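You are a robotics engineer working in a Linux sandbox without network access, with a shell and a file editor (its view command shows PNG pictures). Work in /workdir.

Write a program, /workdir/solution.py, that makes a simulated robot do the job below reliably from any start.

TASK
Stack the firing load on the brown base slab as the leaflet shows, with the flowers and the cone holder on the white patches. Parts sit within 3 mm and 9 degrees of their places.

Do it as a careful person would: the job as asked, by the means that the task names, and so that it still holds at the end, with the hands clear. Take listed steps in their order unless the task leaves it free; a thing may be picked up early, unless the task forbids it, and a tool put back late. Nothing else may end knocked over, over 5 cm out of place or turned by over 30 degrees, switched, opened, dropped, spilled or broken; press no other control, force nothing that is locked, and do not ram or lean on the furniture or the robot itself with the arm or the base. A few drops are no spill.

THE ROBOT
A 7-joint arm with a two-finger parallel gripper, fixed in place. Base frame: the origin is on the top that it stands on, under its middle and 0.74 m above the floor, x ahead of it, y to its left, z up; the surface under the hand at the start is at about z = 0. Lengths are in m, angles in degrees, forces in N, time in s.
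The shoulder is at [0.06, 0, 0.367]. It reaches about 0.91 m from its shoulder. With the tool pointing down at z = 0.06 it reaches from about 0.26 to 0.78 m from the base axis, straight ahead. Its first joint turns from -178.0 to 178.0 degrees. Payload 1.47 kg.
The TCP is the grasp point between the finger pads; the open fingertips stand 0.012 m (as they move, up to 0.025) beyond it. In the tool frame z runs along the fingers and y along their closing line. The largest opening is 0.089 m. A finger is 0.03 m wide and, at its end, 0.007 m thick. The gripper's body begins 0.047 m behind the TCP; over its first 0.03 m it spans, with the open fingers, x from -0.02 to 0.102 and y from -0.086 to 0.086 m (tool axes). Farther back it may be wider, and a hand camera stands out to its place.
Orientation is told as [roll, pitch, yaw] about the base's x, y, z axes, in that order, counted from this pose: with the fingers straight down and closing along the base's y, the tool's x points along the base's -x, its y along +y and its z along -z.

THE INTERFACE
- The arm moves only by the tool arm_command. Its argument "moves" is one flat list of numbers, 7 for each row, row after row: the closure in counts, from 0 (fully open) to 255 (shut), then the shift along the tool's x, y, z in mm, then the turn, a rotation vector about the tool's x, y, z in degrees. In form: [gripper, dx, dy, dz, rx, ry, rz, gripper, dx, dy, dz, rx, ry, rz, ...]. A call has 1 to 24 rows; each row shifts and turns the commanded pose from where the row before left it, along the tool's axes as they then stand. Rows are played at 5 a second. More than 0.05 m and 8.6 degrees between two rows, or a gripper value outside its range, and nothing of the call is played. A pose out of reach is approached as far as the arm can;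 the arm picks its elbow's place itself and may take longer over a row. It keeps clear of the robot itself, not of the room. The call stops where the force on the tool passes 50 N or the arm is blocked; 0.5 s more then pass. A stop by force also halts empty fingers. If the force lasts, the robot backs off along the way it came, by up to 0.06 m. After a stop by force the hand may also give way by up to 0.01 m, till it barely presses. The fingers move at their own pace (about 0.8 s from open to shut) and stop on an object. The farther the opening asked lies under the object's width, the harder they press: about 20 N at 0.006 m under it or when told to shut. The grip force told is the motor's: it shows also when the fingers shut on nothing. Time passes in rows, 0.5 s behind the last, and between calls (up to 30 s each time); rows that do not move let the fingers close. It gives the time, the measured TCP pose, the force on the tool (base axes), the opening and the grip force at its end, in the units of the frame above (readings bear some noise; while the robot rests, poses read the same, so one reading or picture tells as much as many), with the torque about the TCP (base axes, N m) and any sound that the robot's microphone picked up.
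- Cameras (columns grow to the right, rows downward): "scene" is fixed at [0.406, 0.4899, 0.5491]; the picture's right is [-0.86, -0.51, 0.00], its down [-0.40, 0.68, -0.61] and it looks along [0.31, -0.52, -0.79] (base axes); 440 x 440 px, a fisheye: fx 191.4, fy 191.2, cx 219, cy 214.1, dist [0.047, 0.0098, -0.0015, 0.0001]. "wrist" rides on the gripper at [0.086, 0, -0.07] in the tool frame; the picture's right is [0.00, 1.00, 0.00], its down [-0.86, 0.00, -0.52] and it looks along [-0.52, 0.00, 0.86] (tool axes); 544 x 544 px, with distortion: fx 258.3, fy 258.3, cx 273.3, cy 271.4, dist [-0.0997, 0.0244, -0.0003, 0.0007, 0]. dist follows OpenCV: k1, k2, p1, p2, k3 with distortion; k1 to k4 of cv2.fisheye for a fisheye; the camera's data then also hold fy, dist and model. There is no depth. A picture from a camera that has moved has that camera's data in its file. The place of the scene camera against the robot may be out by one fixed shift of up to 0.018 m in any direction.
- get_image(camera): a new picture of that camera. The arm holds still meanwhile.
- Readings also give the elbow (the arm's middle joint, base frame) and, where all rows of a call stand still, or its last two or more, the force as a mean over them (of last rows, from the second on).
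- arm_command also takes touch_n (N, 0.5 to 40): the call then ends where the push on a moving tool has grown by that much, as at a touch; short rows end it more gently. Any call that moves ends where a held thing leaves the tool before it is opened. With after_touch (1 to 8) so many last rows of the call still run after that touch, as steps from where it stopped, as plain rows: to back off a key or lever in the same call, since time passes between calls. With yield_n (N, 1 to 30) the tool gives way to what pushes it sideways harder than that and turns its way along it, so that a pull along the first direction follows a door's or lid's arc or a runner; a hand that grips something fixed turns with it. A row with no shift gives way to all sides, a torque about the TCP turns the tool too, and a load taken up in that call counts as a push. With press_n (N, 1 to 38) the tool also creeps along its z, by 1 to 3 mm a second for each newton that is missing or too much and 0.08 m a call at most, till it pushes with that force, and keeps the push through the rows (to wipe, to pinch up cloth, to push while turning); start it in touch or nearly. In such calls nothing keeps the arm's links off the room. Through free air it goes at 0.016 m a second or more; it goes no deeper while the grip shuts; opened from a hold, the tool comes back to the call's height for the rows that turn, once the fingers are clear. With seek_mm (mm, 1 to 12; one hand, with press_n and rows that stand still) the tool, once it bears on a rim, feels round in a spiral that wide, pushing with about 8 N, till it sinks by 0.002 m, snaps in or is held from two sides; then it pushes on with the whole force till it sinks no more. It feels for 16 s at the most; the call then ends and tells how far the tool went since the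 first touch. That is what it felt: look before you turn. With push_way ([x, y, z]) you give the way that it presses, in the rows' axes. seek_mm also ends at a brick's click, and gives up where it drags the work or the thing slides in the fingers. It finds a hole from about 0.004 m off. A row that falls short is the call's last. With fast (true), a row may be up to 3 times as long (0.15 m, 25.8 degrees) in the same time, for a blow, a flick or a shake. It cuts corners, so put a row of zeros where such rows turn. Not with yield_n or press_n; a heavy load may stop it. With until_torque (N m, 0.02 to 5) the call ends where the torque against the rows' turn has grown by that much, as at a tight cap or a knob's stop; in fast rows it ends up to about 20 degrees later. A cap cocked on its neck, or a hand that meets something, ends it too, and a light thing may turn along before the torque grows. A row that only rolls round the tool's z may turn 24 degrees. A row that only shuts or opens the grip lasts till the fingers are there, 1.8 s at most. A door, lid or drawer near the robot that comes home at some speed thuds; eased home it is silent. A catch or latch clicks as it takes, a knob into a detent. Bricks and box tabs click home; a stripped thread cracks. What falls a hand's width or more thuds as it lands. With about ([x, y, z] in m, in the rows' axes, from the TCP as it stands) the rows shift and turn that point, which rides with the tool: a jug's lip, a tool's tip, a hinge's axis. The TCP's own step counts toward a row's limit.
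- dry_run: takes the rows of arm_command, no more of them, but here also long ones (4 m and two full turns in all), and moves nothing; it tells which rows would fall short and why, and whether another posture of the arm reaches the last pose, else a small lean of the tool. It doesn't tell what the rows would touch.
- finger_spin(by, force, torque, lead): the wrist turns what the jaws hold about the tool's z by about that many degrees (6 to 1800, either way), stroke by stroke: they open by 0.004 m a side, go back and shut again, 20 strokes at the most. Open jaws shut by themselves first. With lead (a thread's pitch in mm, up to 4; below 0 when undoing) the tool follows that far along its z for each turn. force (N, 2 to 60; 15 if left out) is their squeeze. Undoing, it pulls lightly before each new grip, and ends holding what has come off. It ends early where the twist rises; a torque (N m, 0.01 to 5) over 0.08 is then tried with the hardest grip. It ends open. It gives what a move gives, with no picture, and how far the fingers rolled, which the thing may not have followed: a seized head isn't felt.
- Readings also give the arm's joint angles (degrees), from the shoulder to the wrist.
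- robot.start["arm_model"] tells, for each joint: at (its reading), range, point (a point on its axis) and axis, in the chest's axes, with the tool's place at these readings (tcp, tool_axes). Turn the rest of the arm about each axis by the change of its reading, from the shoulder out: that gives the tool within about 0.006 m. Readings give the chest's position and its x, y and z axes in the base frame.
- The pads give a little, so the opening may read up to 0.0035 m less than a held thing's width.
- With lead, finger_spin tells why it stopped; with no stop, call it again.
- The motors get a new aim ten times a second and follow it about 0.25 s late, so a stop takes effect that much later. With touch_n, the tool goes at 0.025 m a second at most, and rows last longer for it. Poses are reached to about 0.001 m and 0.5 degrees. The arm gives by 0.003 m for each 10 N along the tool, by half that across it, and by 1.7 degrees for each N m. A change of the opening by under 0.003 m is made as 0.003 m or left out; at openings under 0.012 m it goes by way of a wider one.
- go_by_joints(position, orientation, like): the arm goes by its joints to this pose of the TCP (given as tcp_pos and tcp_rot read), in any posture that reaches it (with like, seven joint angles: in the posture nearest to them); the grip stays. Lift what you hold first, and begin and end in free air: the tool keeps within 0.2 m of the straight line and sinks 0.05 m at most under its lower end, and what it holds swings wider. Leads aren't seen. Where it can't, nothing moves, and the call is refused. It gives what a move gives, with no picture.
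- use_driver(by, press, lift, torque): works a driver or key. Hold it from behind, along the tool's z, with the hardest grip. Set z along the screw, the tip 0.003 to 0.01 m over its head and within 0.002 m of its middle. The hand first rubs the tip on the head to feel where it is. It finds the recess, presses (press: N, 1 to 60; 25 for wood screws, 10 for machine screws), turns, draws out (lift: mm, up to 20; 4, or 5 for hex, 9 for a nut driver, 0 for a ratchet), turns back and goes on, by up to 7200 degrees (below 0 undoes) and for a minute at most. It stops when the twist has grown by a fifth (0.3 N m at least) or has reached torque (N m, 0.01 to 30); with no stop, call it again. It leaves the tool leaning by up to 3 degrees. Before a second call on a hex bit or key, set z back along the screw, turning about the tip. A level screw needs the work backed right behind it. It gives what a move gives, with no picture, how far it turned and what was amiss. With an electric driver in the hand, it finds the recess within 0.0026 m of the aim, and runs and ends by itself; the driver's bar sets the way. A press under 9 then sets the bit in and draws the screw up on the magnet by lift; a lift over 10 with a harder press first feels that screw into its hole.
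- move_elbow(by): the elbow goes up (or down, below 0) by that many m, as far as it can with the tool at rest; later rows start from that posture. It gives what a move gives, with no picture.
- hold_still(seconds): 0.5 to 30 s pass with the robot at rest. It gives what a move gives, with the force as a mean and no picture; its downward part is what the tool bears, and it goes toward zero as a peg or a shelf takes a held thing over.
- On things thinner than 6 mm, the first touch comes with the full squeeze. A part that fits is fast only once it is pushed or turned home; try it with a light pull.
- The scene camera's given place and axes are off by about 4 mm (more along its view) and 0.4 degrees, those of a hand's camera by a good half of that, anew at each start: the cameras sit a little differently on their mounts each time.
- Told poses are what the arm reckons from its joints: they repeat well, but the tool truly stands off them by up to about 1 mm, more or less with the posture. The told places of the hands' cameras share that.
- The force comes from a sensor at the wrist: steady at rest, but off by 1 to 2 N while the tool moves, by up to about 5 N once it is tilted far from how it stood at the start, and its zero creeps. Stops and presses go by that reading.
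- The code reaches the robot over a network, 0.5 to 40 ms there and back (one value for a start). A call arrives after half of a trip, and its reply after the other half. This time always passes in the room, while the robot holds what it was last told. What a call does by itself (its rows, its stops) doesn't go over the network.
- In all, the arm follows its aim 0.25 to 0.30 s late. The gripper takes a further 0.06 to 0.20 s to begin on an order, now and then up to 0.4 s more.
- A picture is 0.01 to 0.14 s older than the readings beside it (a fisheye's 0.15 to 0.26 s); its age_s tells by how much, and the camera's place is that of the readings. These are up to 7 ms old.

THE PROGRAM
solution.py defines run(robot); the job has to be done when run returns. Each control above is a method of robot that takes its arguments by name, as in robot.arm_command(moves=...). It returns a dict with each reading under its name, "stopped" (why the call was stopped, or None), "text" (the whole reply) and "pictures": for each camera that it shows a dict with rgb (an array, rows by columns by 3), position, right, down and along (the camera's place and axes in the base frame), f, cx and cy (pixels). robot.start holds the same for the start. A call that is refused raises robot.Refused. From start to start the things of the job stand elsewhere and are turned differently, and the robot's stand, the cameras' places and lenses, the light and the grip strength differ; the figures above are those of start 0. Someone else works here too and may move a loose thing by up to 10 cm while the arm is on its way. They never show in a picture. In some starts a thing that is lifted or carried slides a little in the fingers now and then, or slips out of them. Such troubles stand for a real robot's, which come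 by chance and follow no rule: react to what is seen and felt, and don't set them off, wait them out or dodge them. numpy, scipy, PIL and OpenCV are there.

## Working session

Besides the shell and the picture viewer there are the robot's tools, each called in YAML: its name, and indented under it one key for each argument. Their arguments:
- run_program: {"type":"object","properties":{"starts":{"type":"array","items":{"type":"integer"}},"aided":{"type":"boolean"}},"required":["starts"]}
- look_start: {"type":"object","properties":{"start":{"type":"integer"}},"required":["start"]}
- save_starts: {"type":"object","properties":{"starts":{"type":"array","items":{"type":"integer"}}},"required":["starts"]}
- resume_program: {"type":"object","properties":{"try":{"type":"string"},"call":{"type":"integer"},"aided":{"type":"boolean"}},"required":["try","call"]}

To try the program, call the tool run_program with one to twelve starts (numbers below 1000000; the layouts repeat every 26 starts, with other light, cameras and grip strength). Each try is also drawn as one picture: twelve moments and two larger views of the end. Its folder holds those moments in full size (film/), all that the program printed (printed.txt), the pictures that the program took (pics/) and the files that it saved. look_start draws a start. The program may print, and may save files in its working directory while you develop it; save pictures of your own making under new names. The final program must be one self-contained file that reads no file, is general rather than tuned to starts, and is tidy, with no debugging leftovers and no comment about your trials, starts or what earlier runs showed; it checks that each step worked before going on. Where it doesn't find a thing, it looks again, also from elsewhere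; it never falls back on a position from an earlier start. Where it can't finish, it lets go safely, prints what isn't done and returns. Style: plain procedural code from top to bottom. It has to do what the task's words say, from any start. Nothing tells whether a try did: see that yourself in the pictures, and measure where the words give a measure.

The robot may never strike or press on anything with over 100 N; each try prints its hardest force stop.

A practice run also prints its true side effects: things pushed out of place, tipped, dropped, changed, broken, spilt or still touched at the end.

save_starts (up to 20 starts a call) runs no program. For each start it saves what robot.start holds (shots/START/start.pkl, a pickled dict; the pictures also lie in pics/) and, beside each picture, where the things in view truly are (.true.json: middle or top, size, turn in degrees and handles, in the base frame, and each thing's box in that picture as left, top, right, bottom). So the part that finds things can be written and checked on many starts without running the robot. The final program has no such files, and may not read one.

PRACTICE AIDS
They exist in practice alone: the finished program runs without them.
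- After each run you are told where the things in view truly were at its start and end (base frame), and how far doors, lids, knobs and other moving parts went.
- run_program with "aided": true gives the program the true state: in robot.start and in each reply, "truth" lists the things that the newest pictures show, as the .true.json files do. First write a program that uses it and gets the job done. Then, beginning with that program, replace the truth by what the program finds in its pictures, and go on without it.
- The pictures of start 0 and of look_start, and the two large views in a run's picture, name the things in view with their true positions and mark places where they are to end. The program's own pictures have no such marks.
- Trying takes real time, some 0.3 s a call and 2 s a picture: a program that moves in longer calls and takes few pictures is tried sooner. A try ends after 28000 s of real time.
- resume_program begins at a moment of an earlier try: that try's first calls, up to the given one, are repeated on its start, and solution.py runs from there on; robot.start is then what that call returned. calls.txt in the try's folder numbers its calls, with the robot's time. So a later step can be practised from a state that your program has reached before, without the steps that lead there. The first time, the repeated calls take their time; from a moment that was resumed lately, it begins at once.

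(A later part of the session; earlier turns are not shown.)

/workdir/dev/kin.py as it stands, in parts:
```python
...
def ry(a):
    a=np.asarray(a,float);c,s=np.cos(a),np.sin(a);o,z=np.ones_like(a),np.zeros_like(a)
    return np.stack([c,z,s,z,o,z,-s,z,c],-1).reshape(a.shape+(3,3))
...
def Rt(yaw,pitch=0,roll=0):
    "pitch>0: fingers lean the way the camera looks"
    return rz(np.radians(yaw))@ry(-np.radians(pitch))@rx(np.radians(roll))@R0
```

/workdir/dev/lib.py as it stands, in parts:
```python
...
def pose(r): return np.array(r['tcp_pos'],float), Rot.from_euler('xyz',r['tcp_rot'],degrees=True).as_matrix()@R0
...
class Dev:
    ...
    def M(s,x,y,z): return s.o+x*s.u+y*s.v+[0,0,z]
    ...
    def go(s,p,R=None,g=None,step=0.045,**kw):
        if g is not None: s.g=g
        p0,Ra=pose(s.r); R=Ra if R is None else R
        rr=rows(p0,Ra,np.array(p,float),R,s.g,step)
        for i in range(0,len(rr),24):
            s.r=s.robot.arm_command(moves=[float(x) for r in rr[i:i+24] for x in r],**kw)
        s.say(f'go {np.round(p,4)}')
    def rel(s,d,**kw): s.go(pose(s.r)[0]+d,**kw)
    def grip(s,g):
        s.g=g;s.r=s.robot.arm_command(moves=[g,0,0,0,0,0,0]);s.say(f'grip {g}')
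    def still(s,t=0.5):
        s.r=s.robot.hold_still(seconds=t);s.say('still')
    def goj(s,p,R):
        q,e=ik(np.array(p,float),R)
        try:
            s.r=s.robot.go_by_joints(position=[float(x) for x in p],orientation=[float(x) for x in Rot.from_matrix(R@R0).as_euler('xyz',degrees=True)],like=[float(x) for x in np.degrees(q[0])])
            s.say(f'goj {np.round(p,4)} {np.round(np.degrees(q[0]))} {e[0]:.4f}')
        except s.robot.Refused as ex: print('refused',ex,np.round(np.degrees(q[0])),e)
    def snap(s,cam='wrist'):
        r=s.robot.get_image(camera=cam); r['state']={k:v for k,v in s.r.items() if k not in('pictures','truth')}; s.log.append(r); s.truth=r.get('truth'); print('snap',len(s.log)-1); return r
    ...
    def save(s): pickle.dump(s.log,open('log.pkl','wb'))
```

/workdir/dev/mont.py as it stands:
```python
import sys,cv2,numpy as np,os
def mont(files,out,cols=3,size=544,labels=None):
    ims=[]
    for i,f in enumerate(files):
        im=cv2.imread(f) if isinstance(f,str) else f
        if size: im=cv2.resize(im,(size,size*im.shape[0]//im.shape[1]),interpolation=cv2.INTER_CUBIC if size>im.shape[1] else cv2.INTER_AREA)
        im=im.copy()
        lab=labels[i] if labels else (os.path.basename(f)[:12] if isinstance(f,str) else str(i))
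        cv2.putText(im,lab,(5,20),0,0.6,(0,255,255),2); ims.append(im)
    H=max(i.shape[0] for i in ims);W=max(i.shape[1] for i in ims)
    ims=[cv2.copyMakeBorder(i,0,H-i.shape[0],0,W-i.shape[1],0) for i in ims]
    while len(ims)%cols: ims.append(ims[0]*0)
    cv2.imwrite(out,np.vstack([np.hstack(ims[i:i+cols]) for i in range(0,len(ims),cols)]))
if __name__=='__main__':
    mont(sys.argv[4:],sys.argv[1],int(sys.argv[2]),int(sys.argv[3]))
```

run_program:
  starts: [0,10]
  aided: true

```text
start 0: the program ran to its end; ended at 15 s after 17 calls; force stops 0; side effects: none; picture: runs/005_start0/film.png
truly, at the start (base frame, m): kiln base slab middle [0.562, -0.016, 0.026], turned -43.0 degrees; tall kiln prop middle [0.482, -0.117, 0.056], turned -102.0 degrees; tall kiln prop middle [0.348, 0.187, 0.056], turned 81.0 degrees; tall kiln prop middle [0.295, 0.234, 0.056], turned -99.0 degrees; kiln shelf board middle [0.791, -0.1, 0.029], turned 135.0 degrees; short kiln prop middle [0.282, 0.081, 0.047], turned -109.0 degrees; short kiln prop middle [0.387, 0.404, 0.047], turned -93.0 degrees; short kiln prop middle [0.259, 0.141, 0.047], turned -28.0 degrees; kiln shelf board middle [0.674, -0.217, 0.029], turned 135.0 degrees; unfired rose middle [0.389, 0.227, 0.03], turned 135.0 degrees; unfired dahlia middle [0.308, 0.326, 0.028], turned 4.0 degrees; unfired peony middle [0.577, 0.199, 0.03], turned -107.0 degrees; cone holder middle [0.633, 0.096, 0.02], turned 135.0 degrees; green firing cone middle [0.408, 0.324, 0.041], turned 135.0 degrees; white firing cone middle [0.507, 0.225, 0.041], turned 135.0 degrees; blue firing cone middle [0.458, 0.274, 0.041], turned 135.0 degrees
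truly, at the end (base frame, m): kiln base slab middle [0.562, -0.016, 0.026], turned -43.0 degrees; tall kiln prop middle [0.482, -0.117, 0.056], turned -102.0 degrees; tall kiln prop middle [0.348, 0.187, 0.056], turned 81.0 degrees; tall kiln prop middle [0.295, 0.234, 0.056], turned -99.0 degrees; kiln shelf board middle [0.791, -0.1, 0.029], turned 135.0 degrees; short kiln prop middle [0.282, 0.081, 0.047], turned -109.0 degrees; short kiln prop middle [0.387, 0.404, 0.047], turned -93.0 degrees; short kiln prop middle [0.259, 0.141, 0.047], turned -28.0 degrees; kiln shelf board middle [0.674, -0.217, 0.029], turned 135.0 degrees; unfired rose middle [0.389, 0.227, 0.03], turned 135.0 degrees; unfired dahlia middle [0.308, 0.326, 0.028], turned 4.0 degrees; unfired peony middle [0.577, 0.199, 0.03], turned -107.0 degrees; cone holder middle [0.633, 0.096, 0.02], turned 135.0 degrees; firing load leaflet middle [0.373, -0.206, 0.133], turned 135.0 degrees; kiln ware board middle [0.555, 0.018, 0.012], turned 135.0 degrees
1, 0.0, 0.0] | ft_force: [0.0, -0.7, -0.1] | wrist_torque: [0.09, 0.01, -0.01] | width: 0.0887 | finger_force: 0.0 | joint angles: [-93.3, -46.8, 59.5, 114.0, 38.9, 93.3, 138.7] None
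goj [0.5204 0.0536 0.42  ] [  7.  -3.  -0. 105.  -0.  78. -38.] 0.0000 clock: 5.5 | tcp_pos: [0.5207, 0.0539, 0.4199] | tcp_rot: [-0.2, 0.0, -135.1] | ft_force: [0.0, -0.3, -0.3] | wrist_torque: [0.05, 0.0, -0.01] | width: 0.0887 | finger_force: 0.0 | joint angles: [2.6, -3.0, 3.9, 105.0, 0.4, 78.1, -38.5] None
snap 0
go [ 0.485  -0.0524  0.27  ] clock: 7.1 | tcp_pos: [0.4851, -0.0528, 0.2702] | tcp_rot: [0.0, -10.2, -134.8] | ft_force: [-0.7, -0.1, 0.1] | wrist_torque: [0.02, -0.1, 0.01] | width: 0.0887 | finger_force: 0.1 | joint angles: [-2.4, 1.0, -1.1, 124.6, -8.7, 61.4, -44.1] None
snap 1
go [ 0.4497 -0.0878  0.24  ] clock: 8.2 | tcp_pos: [0.4497, -0.0876, 0.2402] | tcp_rot: [0.1, -15.0, -135.2] | ft_force: [-0.3, -0.5, -0.5] | wrist_torque: [0.06, -0.02, -0.01] | width: 0.0887 | finger_force: 0.0 | joint angles: [-4.0, 0.2, -2.8, 131.0, -13.7, 58.9, -43.5] None
snap 2
go [ 0.3436 -0.0524  0.21  ] clock: 9.4 | tcp_pos: [0.3435, -0.0529, 0.2095] | tcp_rot: [0.4, -24.5, -135.1] | ft_force: [-0.3, -0.4, 0.3] | wrist_torque: [0.08, -0.04, -0.01] | width: 0.0887 | finger_force: 0.1 | joint angles: [-0.4, -10.3, 1.8, 148.6, -19.1, 61.1, -31.5] None
snap 3
go [ 0.4143 -0.1231  0.21  ] clock: 10.8 | tcp_pos: [0.4143, -0.1235, 0.2094] | tcp_rot: [-0.2, -25.5, -135.0] | ft_force: [-0.7, -0.8, 0.4] | wrist_torque: [0.12, -0.09, -0.01] | width: 0.0887 | finger_force: 0.1 | joint angles: [-5.3, 3.9, -3.1, 133.2, -23.0, 61.0, -39.0] None
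snap 4
go [ 0.485  -0.1939  0.21  ] clock: 12.1 | tcp_pos: [0.4853, -0.1934, 0.2094] | tcp_rot: [-0.1, -25.1, -134.9] | ft_force: [-0.8, -0.3, 0.3] | wrist_torque: [0.04, -0.11, 0.02] | width: 0.0887 | finger_force: 0.1 | joint angles: [-6.2, 17.7, -9.5, 115.4, -21.4, 61.7, -48.1] None
snap 5
go [ 0.5062 -0.1726  0.14  ] clock: 13.1 | tcp_pos: [0.507, -0.1716, 0.1409] | tcp_rot: [-0.1, -24.6, -134.9] | ft_force: [-0.6, -0.1, 0.7] | wrist_torque: [0.05, -0.11, 0.02] | width: 0.0887 | finger_force: 0.1 | joint angles: [-5.2, 27.4, -8.2, 113.4, -20.8, 54.9, -43.6] None
snap 6
go [ 0.3648 -0.0312  0.14  ] clock: 14.9 | tcp_pos: [0.3638, -0.0312, 0.1392] | tcp_rot: [0.0, -25.0, -134.8] | ft_force: [-0.4, -0.4, 0.3] | wrist_torque: [0.06, -0.05, 0.0] | width: 0.0887 | finger_force: 0.2 | joint angles: [5.6, 5.0, -1.8, 146.1, -21.2, 50.2, -24.7] None
snap 7

start 10: the program ran to its end; ended at 14 s after 17 calls; force stops 0; side effects: none; picture: runs/005_start10/film.png
truly, at the start (base frame, m): kiln base slab middle [0.612, -0.067, 0.026], turned 135.0 degrees; tall kiln prop middle [0.428, -0.035, 0.056], turned 0.0 degrees; tall kiln prop middle [0.278, 0.165, 0.056], turned -4.0 degrees; tall kiln prop middle [0.319, 0.132, 0.056], turned 48.0 degrees; kiln shelf board middle [0.861, -0.171, 0.029], turned 135.0 degrees; short kiln prop middle [0.489, 0.004, 0.047], turned 172.0 degrees; short kiln prop middle [0.407, 0.221, 0.047], turned -123.0 degrees; short kiln prop middle [0.412, 0.294, 0.047], turned -100.0 degrees; kiln shelf board middle [0.745, -0.288, 0.029], turned 135.0 degrees; unfired rose middle [0.46, 0.157, 0.03], turned 135.0 degrees; unfired dahlia middle [0.374, 0.176, 0.028], turned 38.0 degrees; unfired peony middle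 [0.628, 0.124, 0.03], turned -43.0 degrees; cone holder middle [0.722, -0.008, 0.02], turned -13.0 degrees; green firing cone middle [0.479, 0.253, 0.041], turned 135.0 degrees; white firing cone middle [0.578, 0.154, 0.041], turned 135.0 degrees; blue firing cone middle [0.529, 0.204, 0.041], turned 135.0 degrees
truly, at the end (base frame, m): kiln base slab middle [0.612, -0.067, 0.026], turned 135.0 degrees; tall kiln prop middle [0.428, -0.035, 0.056], turned 0.0 degrees; tall kiln prop middle [0.278, 0.165, 0.056], turned -4.0 degrees; tall kiln prop middle [0.319, 0.132, 0.056], turned 48.0 degrees; kiln shelf board middle [0.861, -0.171, 0.029], turned 135.0 degrees; short kiln prop middle [0.489, 0.004, 0.047], turned 172.0 degrees; short kiln prop middle [0.407, 0.221, 0.047], turned -123.0 degrees; short kiln prop middle [0.412, 0.294, 0.047], turned -100.0 degrees; kiln shelf board middle [0.745, -0.288, 0.029], turned 135.0 degrees; unfired dahlia middle [0.374, 0.176, 0.028], turned 38.0 degrees; unfired peony middle [0.628, 0.124, 0.03], turned -43.0 degrees; cone holder middle [0.722, -0.008, 0.02], turned -13.0 degrees; firing load leaflet middle [0.464, -0.292, 0.133], turned 134.0 degrees; kiln ware board middle [0.626, -0.053, 0.012], turned 135.0 degrees
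tcp_rot: [-0.1, -0.1, 0.1] | ft_force: [0.0, 0.0, 0.1] | wrist_torque: [-0.01, 0.0, 0.01] | width: 0.0888 | finger_force: 0.0 | joint angles: [-101.9, -49.9, 59.7, 113.5, 41.6, 95.5, 130.6] None
goj [ 0.5909 -0.0174  0.42  ] [ -2.  10.   0.  89.  -0.  81. -47.] 0.0000 clock: 5.2 | tcp_pos: [0.5914, -0.0169, 0.4203] | tcp_rot: [-0.2, -0.2, -135.0] | ft_force: [-0.1, 0.1, 0.1] | wrist_torque: [-0.02, -0.02, -0.01] | width: 0.0888 | finger_force: 0.0 | joint angles: [-5.4, 10.7, 4.1, 88.4, -0.8, 81.1, -46.3] None
snap 0
go [ 0.5555 -0.1234  0.27  ] clock: 6.8 | tcp_pos: [0.5563, -0.124, 0.2702] | tcp_rot: [0.0, -9.8, -135.0] | ft_force: [0.5, -0.1, 0.3] | wrist_torque: [0.0, 0.05, 0.0] | width: 0.0888 | finger_force: 0.0 | joint angles: [-6.6, 15.1, -4.5, 106.8, -7.7, 63.9, -52.2] None
snap 1
go [ 0.5202 -0.1588  0.24  ] clock: 7.8 | tcp_pos: [0.52, -0.159, 0.2396] | tcp_rot: [0.0, -15.0, -135.1] | ft_force: [0.0, 0.2, -0.1] | wrist_torque: [-0.03, -0.01, 0.0] | width: 0.0888 | finger_force: 0.2 | joint angles: [-7.6, 14.6, -6.6, 113.0, -12.8, 60.9, -52.0] None
snap 2
go [ 0.4141 -0.1234  0.21  ] clock: 9.1 | tcp_pos: [0.413, -0.1234, 0.2095] | tcp_rot: [0.5, -24.9, -135.1] | ft_force: [0.0, 0.0, 0.3] | wrist_torque: [0.01, -0.05, 0.01] | width: 0.0888 | finger_force: 0.0 | joint angles: [-3.0, 3.1, -5.6, 134.2, -23.0, 59.9, -38.9] None
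snap 3
go [ 0.4848 -0.1941  0.21  ] clock: 10.4 | tcp_pos: [0.4858, -0.1949, 0.2097] | tcp_rot: [-0.2, -25.4, -135.1] | ft_force: [0.1, -0.1, 0.2] | wrist_torque: [0.0, -0.04, 0.0] | width: 0.0888 | finger_force: 0.1 | joint angles: [-7.3, 17.9, -8.4, 115.0, -21.9, 62.3, -47.7] None
snap 4
go [ 0.5555 -0.2649  0.21  ] clock: 11.6 | tcp_pos: [0.556, -0.2638, 0.2098] | tcp_rot: [-0.5, -24.7, -134.8] | ft_force: [0.1, -0.1, 0.4] | wrist_torque: [0.01, -0.05, 0.0] | width: 0.0888 | finger_force: 0.1 | joint angles: [-12.3, 33.1, -9.2, 92.2, -18.6, 67.1, -56.5] None
snap 5
go [ 0.5767 -0.2436  0.14  ] clock: 12.8 | tcp_pos: [0.5763, -0.2439, 0.1396] | tcp_rot: [0.1, -25.0, -135.1] | ft_force: [0.3, -0.1, 0.0] | wrist_torque: [0.0, -0.01, 0.0] | width: 0.0888 | finger_force: 0.0 | joint angles: [-10.8, 41.7, -8.5, 90.2, -18.8, 61.6, -51.8] None
snap 6
go [ 0.4353 -0.1022  0.14  ] clock: 14.4 | tcp_pos: [0.4345, -0.1028, 0.1394] | tcp_rot: [0.5, -24.9, -135.0] | ft_force: [0.0, -0.2, -0.3] | wrist_torque: [-0.01, -0.03, 0.0] | width: 0.0888 | finger_force: 0.1 | joint angles: [-0.2, 15.3, -6.0, 132.1, -23.4, 50.8, -33.6] None
snap 7
```

```bash
cd /workdir; ls runs/005_start0/pics; python3 dev/mont.py /tmp/m.png 2 900 runs/005_start0/pics/0{05,07}_wrist.png runs/005_start10/pics/0{05,07}_wrist.png; python3 -c "
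import pickle
l=pickle.load(open('runs/005_start0/log.pkl','rb'))
print([t for t in l[2]['truth'] if 'leaf' in t['name']])"
```

```text
000_scene.json
000_scene.png
000_wrist.json
000_wrist.png
004_wrist.json
004_wrist.png
006_wrist.json
006_wrist.png
008_wrist.json
008_wrist.png
010_wrist.json
010_wrist.png
013_wrist.json
013_wrist.png
015_wrist.json
015_wrist.png
017_wrist.json
017_wrist.png
019_wrist.json
019_wrist.png
[{'name': 'firing load leaflet', 'centre': [0.373, -0.206, 0.133], 'size': [0.42, 0.193, 0.265], 'yaw': 135.0, 'tilt': 0, 'foot_top_z': [0.0, 0.265]}][ WARN:0@0.011] global loadsave.cpp:275 findDecoder imread_('runs/005_start0/pics/005_wrist.png'): can't open/read file: check file path/integrity
Traceback (most recent call last):
  File "/workdir/dev/mont.py", line 15, in <module>
    mont(sys.argv[4:],sys.argv[1],int(sys.argv[2]),int(sys.argv[3]))
    ~~~~^^^^^^^^^^^^^^^^^^^^^^^^^^^^^^^^^^^^^^^^^^^^^^^^^^^^^^^^^^^^
  File "/workdir/dev/mont.py", line 6, in mont
    if size: im=cv2.resize(im,(size,size*im.shape[0]//im.shape[1]),interpolation=cv2.INTER_CUBIC if size>im.shape[1] else cv2.INTER_AREA)
                                         ^^^^^^^^
AttributeError: 'NoneType' object has no attribute 'shape'
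```

View /tmp/m.png

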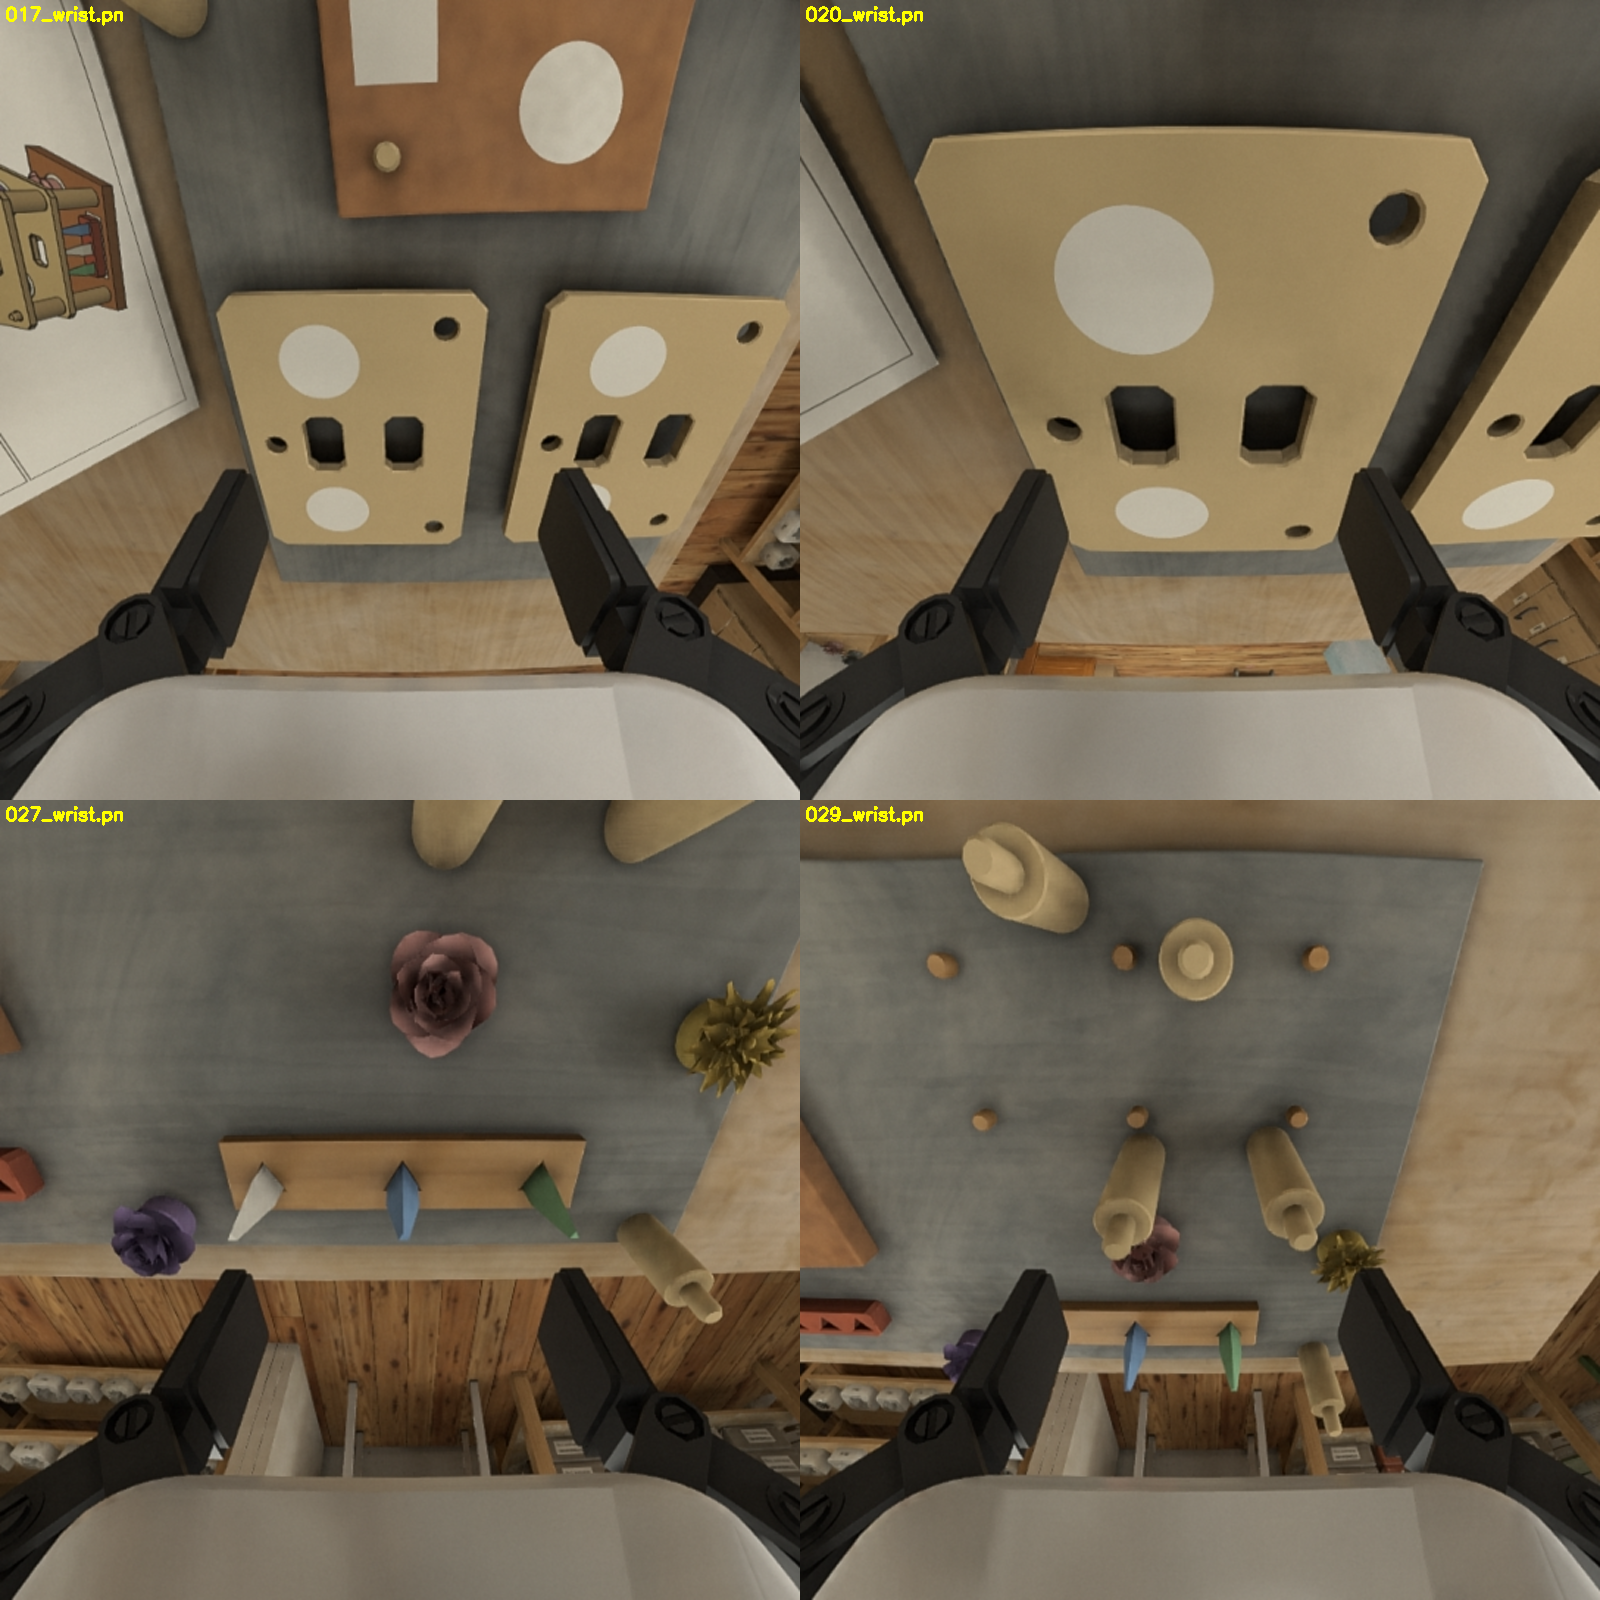

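```bash
cd /workdir; python3 -c "
import sys;sys.path.insert(0,'dev')
import pickle,numpy as np
from mont import mont
a=pickle.load(open('runs/005_start0/log.pkl','rb'));b=pickle.load(open('runs/005_start10/log.pkl','rb'))
g=lambda l,i:np.ascontiguousarray(l[i]['pictures']['wrist']['rgb'][::-1,::-1,::-1])
mont([g(a,0),g(a,2),g(b,1),g(b,2)],'/tmp/m.png',2,900)
mont([g(a,3),g(a,4),g(a,5),g(a,6)],'/tmp/m2.png',2,900)
"
```

```text
(no output)
```

View /tmp/m.png

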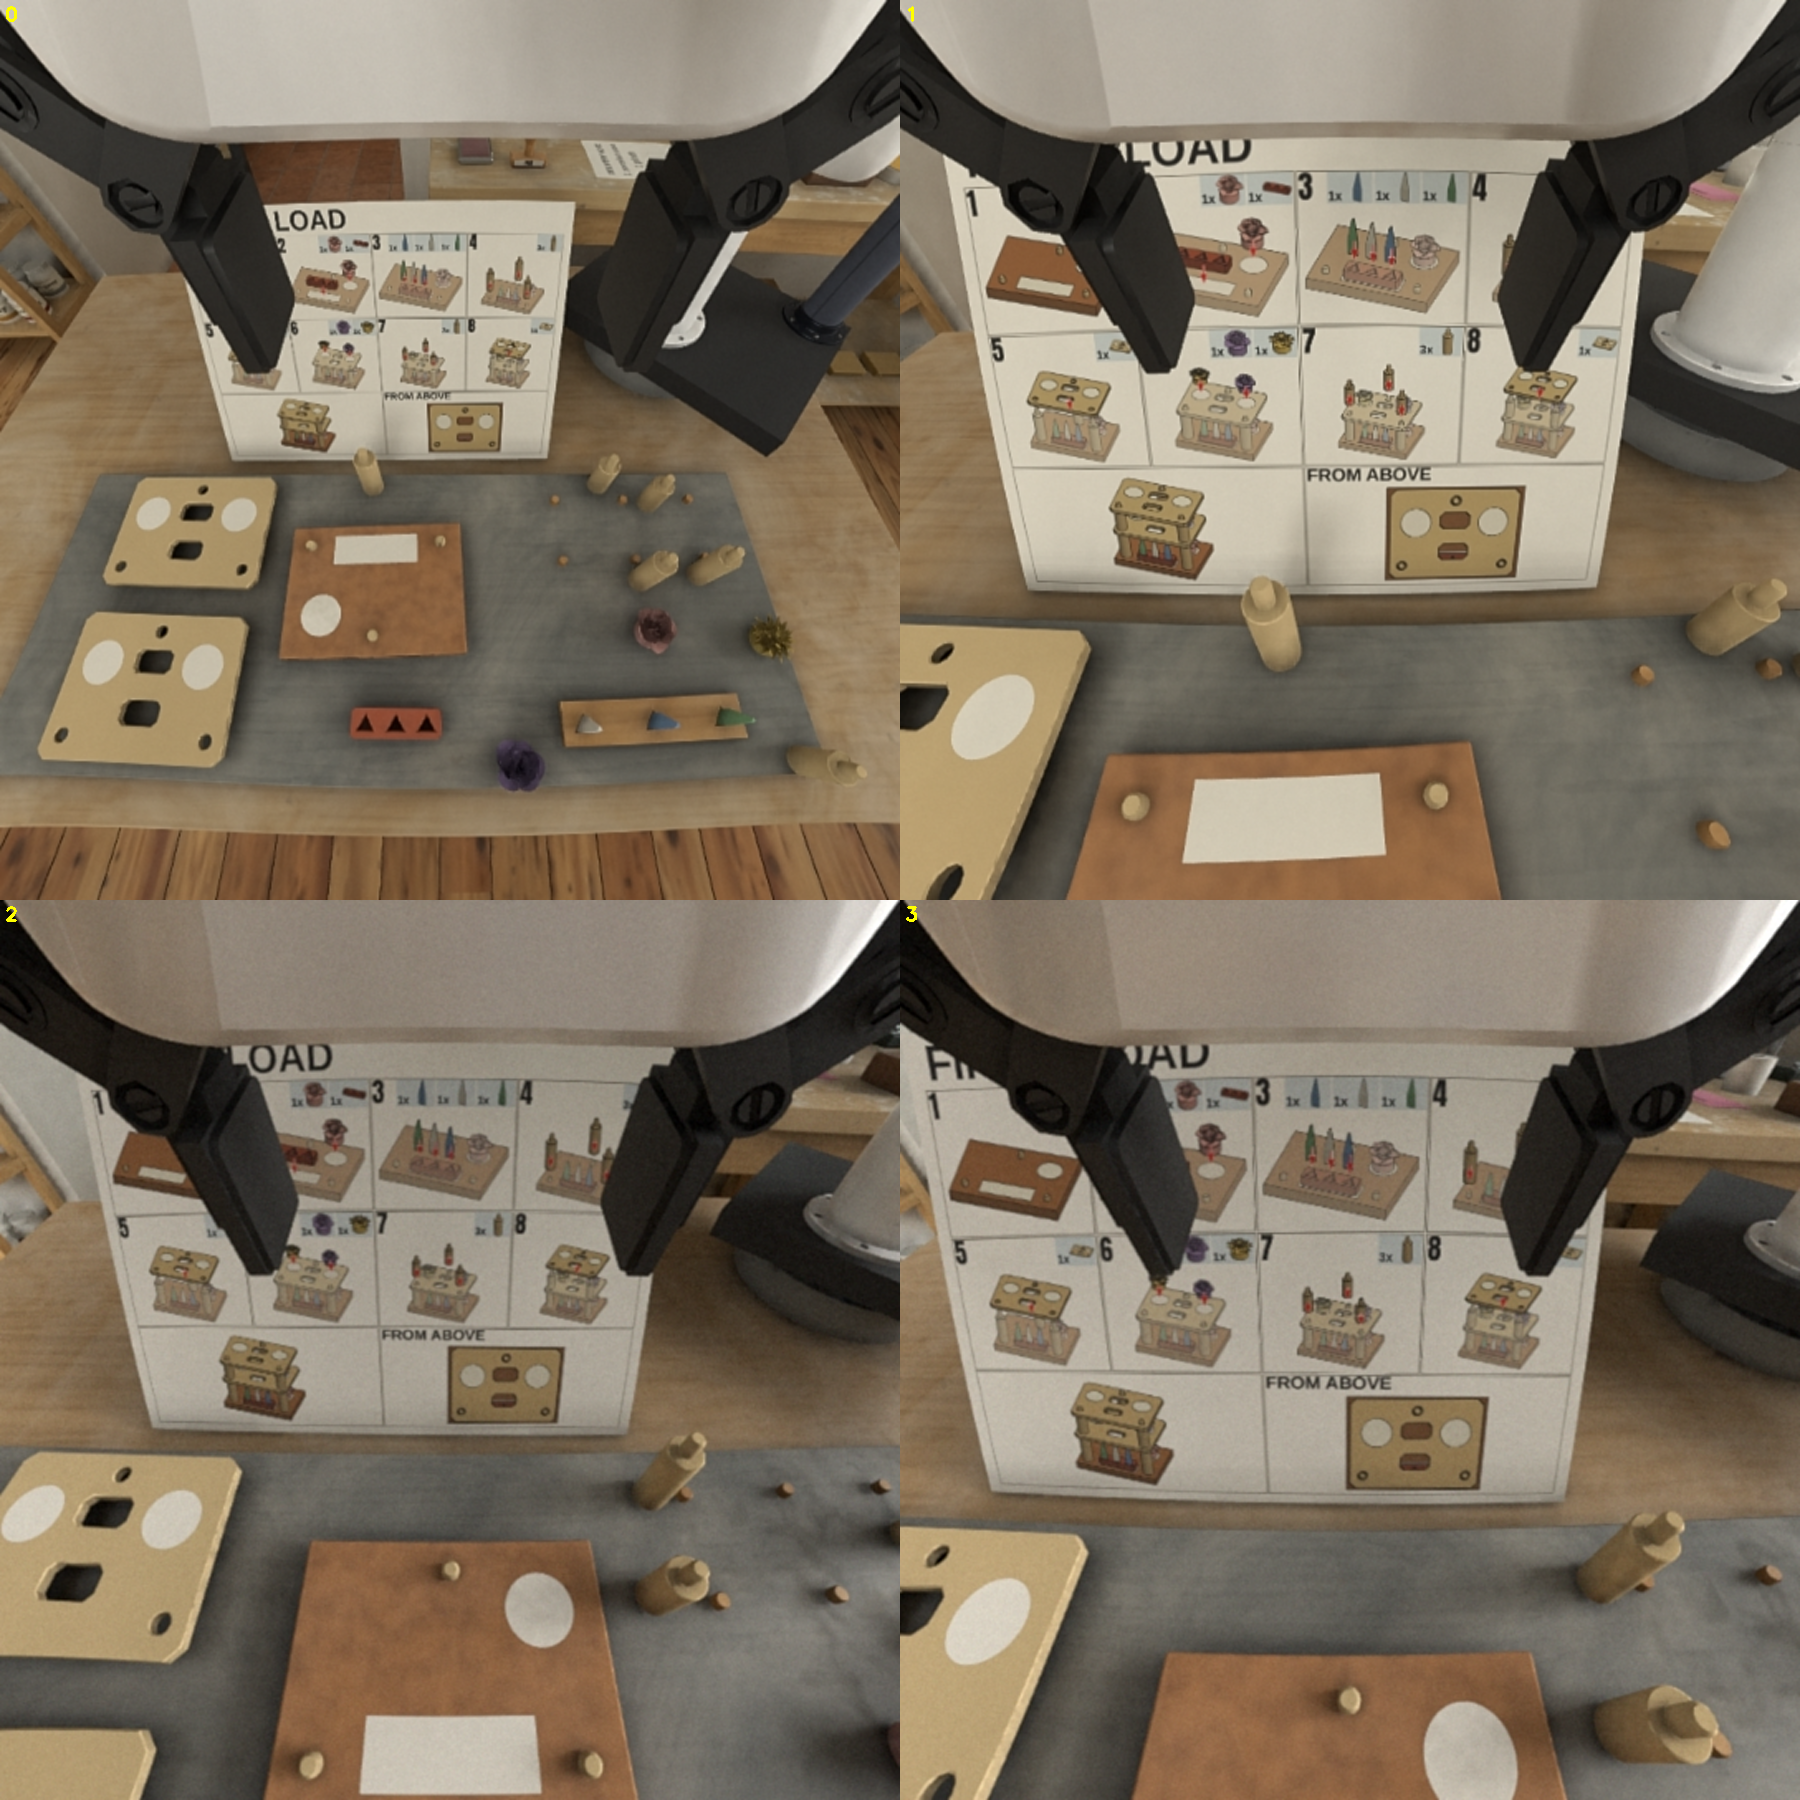

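View /tmp/m2.png

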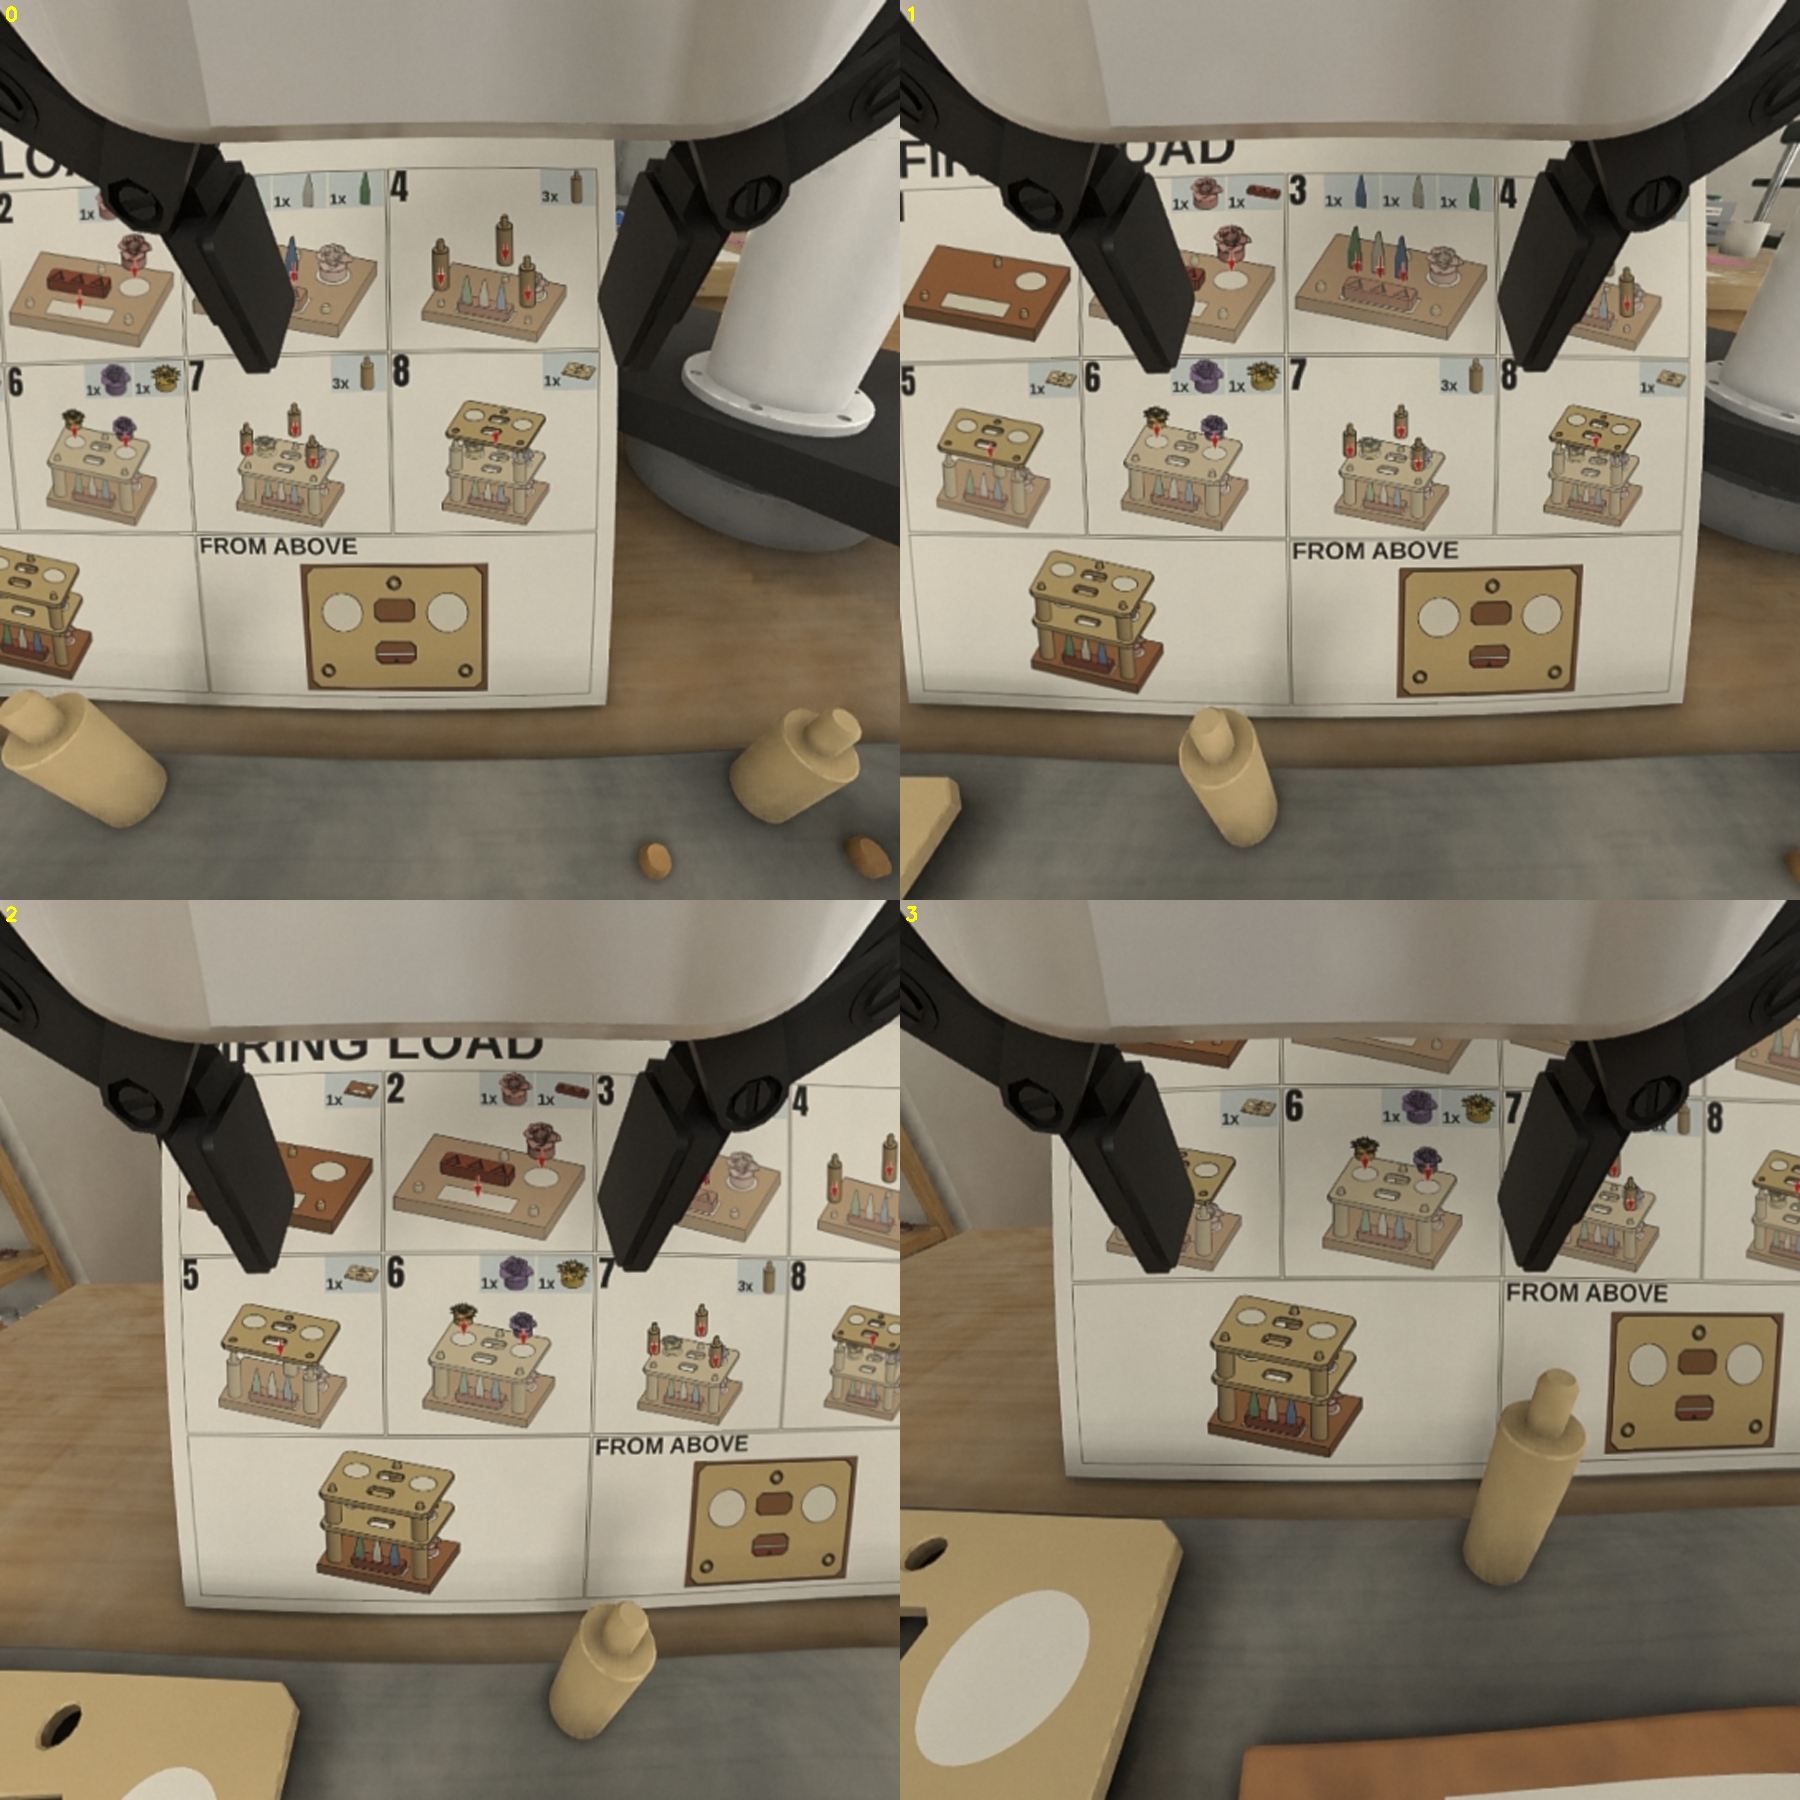

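```bash
cd /workdir; cat > solution.py <<'E'
import sys; sys.path.insert(0,'/workdir/dev')
from lib import *
def run(robot):
    d=Dev(robot); y=d.yaw
    T={t['name']:np.array(t['centre']) for t in d.truth}
    p,R=pose(d.r)
    d.go([p[0],p[1],0.42])
    d.goj(d.M(0.05,0.0,0.35),Rt(y+90)); d.snap()
    def look(c,dist,yaw,pitch=0,off=0):
        R=Rt(yaw,pitch)
        ax=R@ry(np.radians(off))@np.array([-0.518,0,0.855])
        p=np.array(c)-dist*ax-R@np.array([0.086,0,-0.07])
        p0,Ra=pose(d.r)
        d.go(p,R); d.still(); d.snap()
    s=T['kiln base slab']
    for yy,pt,di in [(90,0,0.24),(135,0,0.24),(180,0,0.24),(135,-15,0.24),(90,-20,0.22),(45,0,0.24),(0,0,0.24),(-45,0,0.24),(-45,10,0.3),(0,-15,0.3),(90,10,0.3)]:
        look(s,di,y+yy,pt,8)
    h=T['cone holder']
    for yy,pt,di in [(90,-20,0.14),(45,-20,0.14),(0,-10,0.16),(-45,10,0.16),(-45,30,0.18)]:
        look(h,di,y+yy,pt,8)
    d.rel([0,0,0.1])
    c=T['blue firing cone']
    for yy,pt,di in [(0,0,0.24),(45,0,0.2),(90,-25,0.17),(90,10,0.22),(90,30,0.24),(135,0,0.22),(180,0,0.22)]:
        look(c,di,y+yy,pt,8)
    d.go(d.M(0.05,0.0,0.3),Rt(y+90))
    b=d.M(-0.25,0.083,0.033)
    for yy,pt,di in [(90,0,0.25),(45,0,0.25),(0,-20,0.2)]:
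        look(b,di,y+yy,pt,8)
    d.go(d.M(-0.05,0.0,0.3),Rt(y+90))
    for g in (25,50,75,100,125,150,175,200,225,240,255):
        d.grip(g); d.still()
        if g in (50,150,200,255): d.snap()
    for g in (240,225,200,175,150,100,50,0):
        d.grip(g); d.still()
    d.save()
E
```

```text
(no output)
```

run_program:
  starts: [0]
  aided: true

```text
start 0: the program ran to its end; ended at 131 s after 126 calls; force stops 0; side effects: none; picture: runs/006_start0/film.png
truly, at the start (base frame, m): kiln base slab middle [0.562, -0.016, 0.026], turned -43.0 degrees; tall kiln prop middle [0.482, -0.117, 0.056], turned -102.0 degrees; tall kiln prop middle [0.348, 0.187, 0.056], turned 81.0 degrees; tall kiln prop middle [0.295, 0.234, 0.056], turned -99.0 degrees; kiln shelf board middle [0.791, -0.1, 0.029], turned 135.0 degrees; short kiln prop middle [0.282, 0.081, 0.047], turned -109.0 degrees; short kiln prop middle [0.387, 0.404, 0.047], turned -93.0 degrees; short kiln prop middle [0.259, 0.141, 0.047], turned -28.0 degrees; kiln shelf board middle [0.674, -0.217, 0.029], turned 135.0 degrees; unfired rose middle [0.389, 0.227, 0.03], turned 135.0 degrees; unfired dahlia middle [0.308, 0.326, 0.028], turned 4.0 degrees; unfired peony middle [0.577, 0.199, 0.03], turned -107.0 degrees; cone holder middle [0.633, 0.096, 0.02], turned 135.0 degrees; green firing cone middle [0.408, 0.324, 0.041], turned 135.0 degrees; white firing cone middle [0.507, 0.225, 0.041], turned 135.0 degrees; blue firing cone middle [0.458, 0.274, 0.041], turned 135.0 degrees
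truly, at the end (base frame, m): kiln base slab middle [0.562, -0.016, 0.026], turned -43.0 degrees; tall kiln prop middle [0.482, -0.117, 0.056], turned -102.0 degrees; tall kiln prop middle [0.348, 0.187, 0.056], turned 81.0 degrees; tall kiln prop middle [0.295, 0.234, 0.056], turned -99.0 degrees; kiln shelf board middle [0.791, -0.1, 0.029], turned 135.0 degrees; short kiln prop middle [0.282, 0.081, 0.047], turned -109.0 degrees; short kiln prop middle [0.387, 0.404, 0.047], turned -93.0 degrees; short kiln prop middle [0.259, 0.141, 0.047], turned -28.0 degrees; kiln shelf board middle [0.674, -0.217, 0.029], turned 135.0 degrees; unfired rose middle [0.389, 0.227, 0.03], turned 135.0 degrees; unfired dahlia middle [0.308, 0.326, 0.028], turned 4.0 degrees; unfired peony middle [0.577, 0.199, 0.03], turned -107.0 degrees; cone holder middle [0.633, 0.096, 0.02], turned 135.0 degrees; white firing cone middle [0.507, 0.225, 0.041], turned 135.0 degrees; blue firing cone middle [0.458, 0.274, 0.041], turned 135.0 degrees; kiln ware board middle [0.555, 0.018, 0.012], turned 135.0 degrees
4, -0.49] | wrist_torque: [0.02, -0.05, -0.01] | width: 0.0281 | finger_force: 0.1 | joint angles: [32.2, 16.1, -37.7, 105.1, 11.1, 62.4, -54.6] None
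grip 150 clock: 122.9 | tcp_pos: [0.5917, -0.0168, 0.2999] | tcp_rot: [0.0, 0.2, -135.1] | ft_force: [-0.2, -0.1, -0.3] | mean force: [-0.45, -0.12, -0.46] | wrist_torque: [0.0, -0.03, -0.01] | width: 0.0367 | finger_force: 0.1 | joint angles: [32.2, 16.1, -37.7, 105.1, 11.1, 62.4, -54.6] None
still clock: 123.9 | tcp_pos: [0.5917, -0.0168, 0.2999] | tcp_rot: [0.0, 0.2, -135.1] | ft_force: [-0.5, -0.2, -0.6] | mean force: [-0.47, -0.14, -0.44] | wrist_torque: [0.01, -0.07, -0.01] | width: 0.0367 | finger_force: 0.1 | joint angles: [32.2, 16.1, -37.7, 105.1, 11.1, 62.4, -54.6] None
grip 100 clock: 125.1 | tcp_pos: [0.5917, -0.0168, 0.2998] | tcp_rot: [0.0, 0.2, -135.1] | ft_force: [-0.5, -0.3, -0.5] | mean force: [-0.44, -0.12, -0.47] | wrist_torque: [0.04, -0.08, -0.02] | width: 0.0541 | finger_force: 0.1 | joint angles: [32.2, 16.1, -37.7, 105.1, 11.1, 62.4, -54.6] None
still clock: 126.2 | tcp_pos: [0.5917, -0.0168, 0.2998] | tcp_rot: [0.0, 0.2, -135.1] | ft_force: [-0.4, 0.0, -0.6] | mean force: [-0.44, -0.11, -0.48] | wrist_torque: [-0.01, -0.05, -0.01] | width: 0.0541 | finger_force: 0.1 | joint angles: [32.2, 16.1, -37.7, 105.1, 11.1, 62.4, -54.6] None
grip 50 clock: 127.4 | tcp_pos: [0.5917, -0.0168, 0.2998] | tcp_rot: [0.0, 0.2, -135.1] | ft_force: [-0.3, 0.0, -0.5] | mean force: [-0.42, -0.09, -0.47] | wrist_torque: [-0.01, -0.05, -0.01] | width: 0.0721 | finger_force: 0.1 | joint angles: [32.2, 16.1, -37.7, 105.1, 11.1, 62.4, -54.6] None
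still clock: 128.4 | tcp_pos: [0.5917, -0.0168, 0.2998] | tcp_rot: [0.0, 0.2, -135.1] | ft_force: [-0.5, 0.2, -0.4] | mean force: [-0.41, -0.08, -0.48] | wrist_torque: [-0.04, -0.08, -0.01] | width: 0.0721 | finger_force: 0.2 | joint angles: [32.2, 16.1, -37.7, 105.1, 11.1, 62.4, -54.6] None
grip 0 clock: 129.6 | tcp_pos: [0.5917, -0.0168, 0.2997] | tcp_rot: [0.0, 0.2, -135.1] | ft_force: [-0.4, -0.1, -0.4] | mean force: [-0.44, -0.08, -0.48] | wrist_torque: [0.01, -0.06, -0.01] | width: 0.0887 | finger_force: 0.1 | joint angles: [32.2, 16.1, -37.7, 105.1, 11.1, 62.4, -54.6] None
still clock: 130.7 | tcp_pos: [0.5917, -0.0168, 0.2998] | tcp_rot: [0.0, 0.2, -135.1] | ft_force: [-0.4, 0.0, -0.6] | mean force: [-0.46, -0.08, -0.47] | wrist_torque: [-0.01, -0.06, 0.0] | width: 0.0887 | finger_force: 0.0 | joint angles: [32.2, 16.1, -37.7, 105.1, 11.1, 62.4, -54.6] None
```

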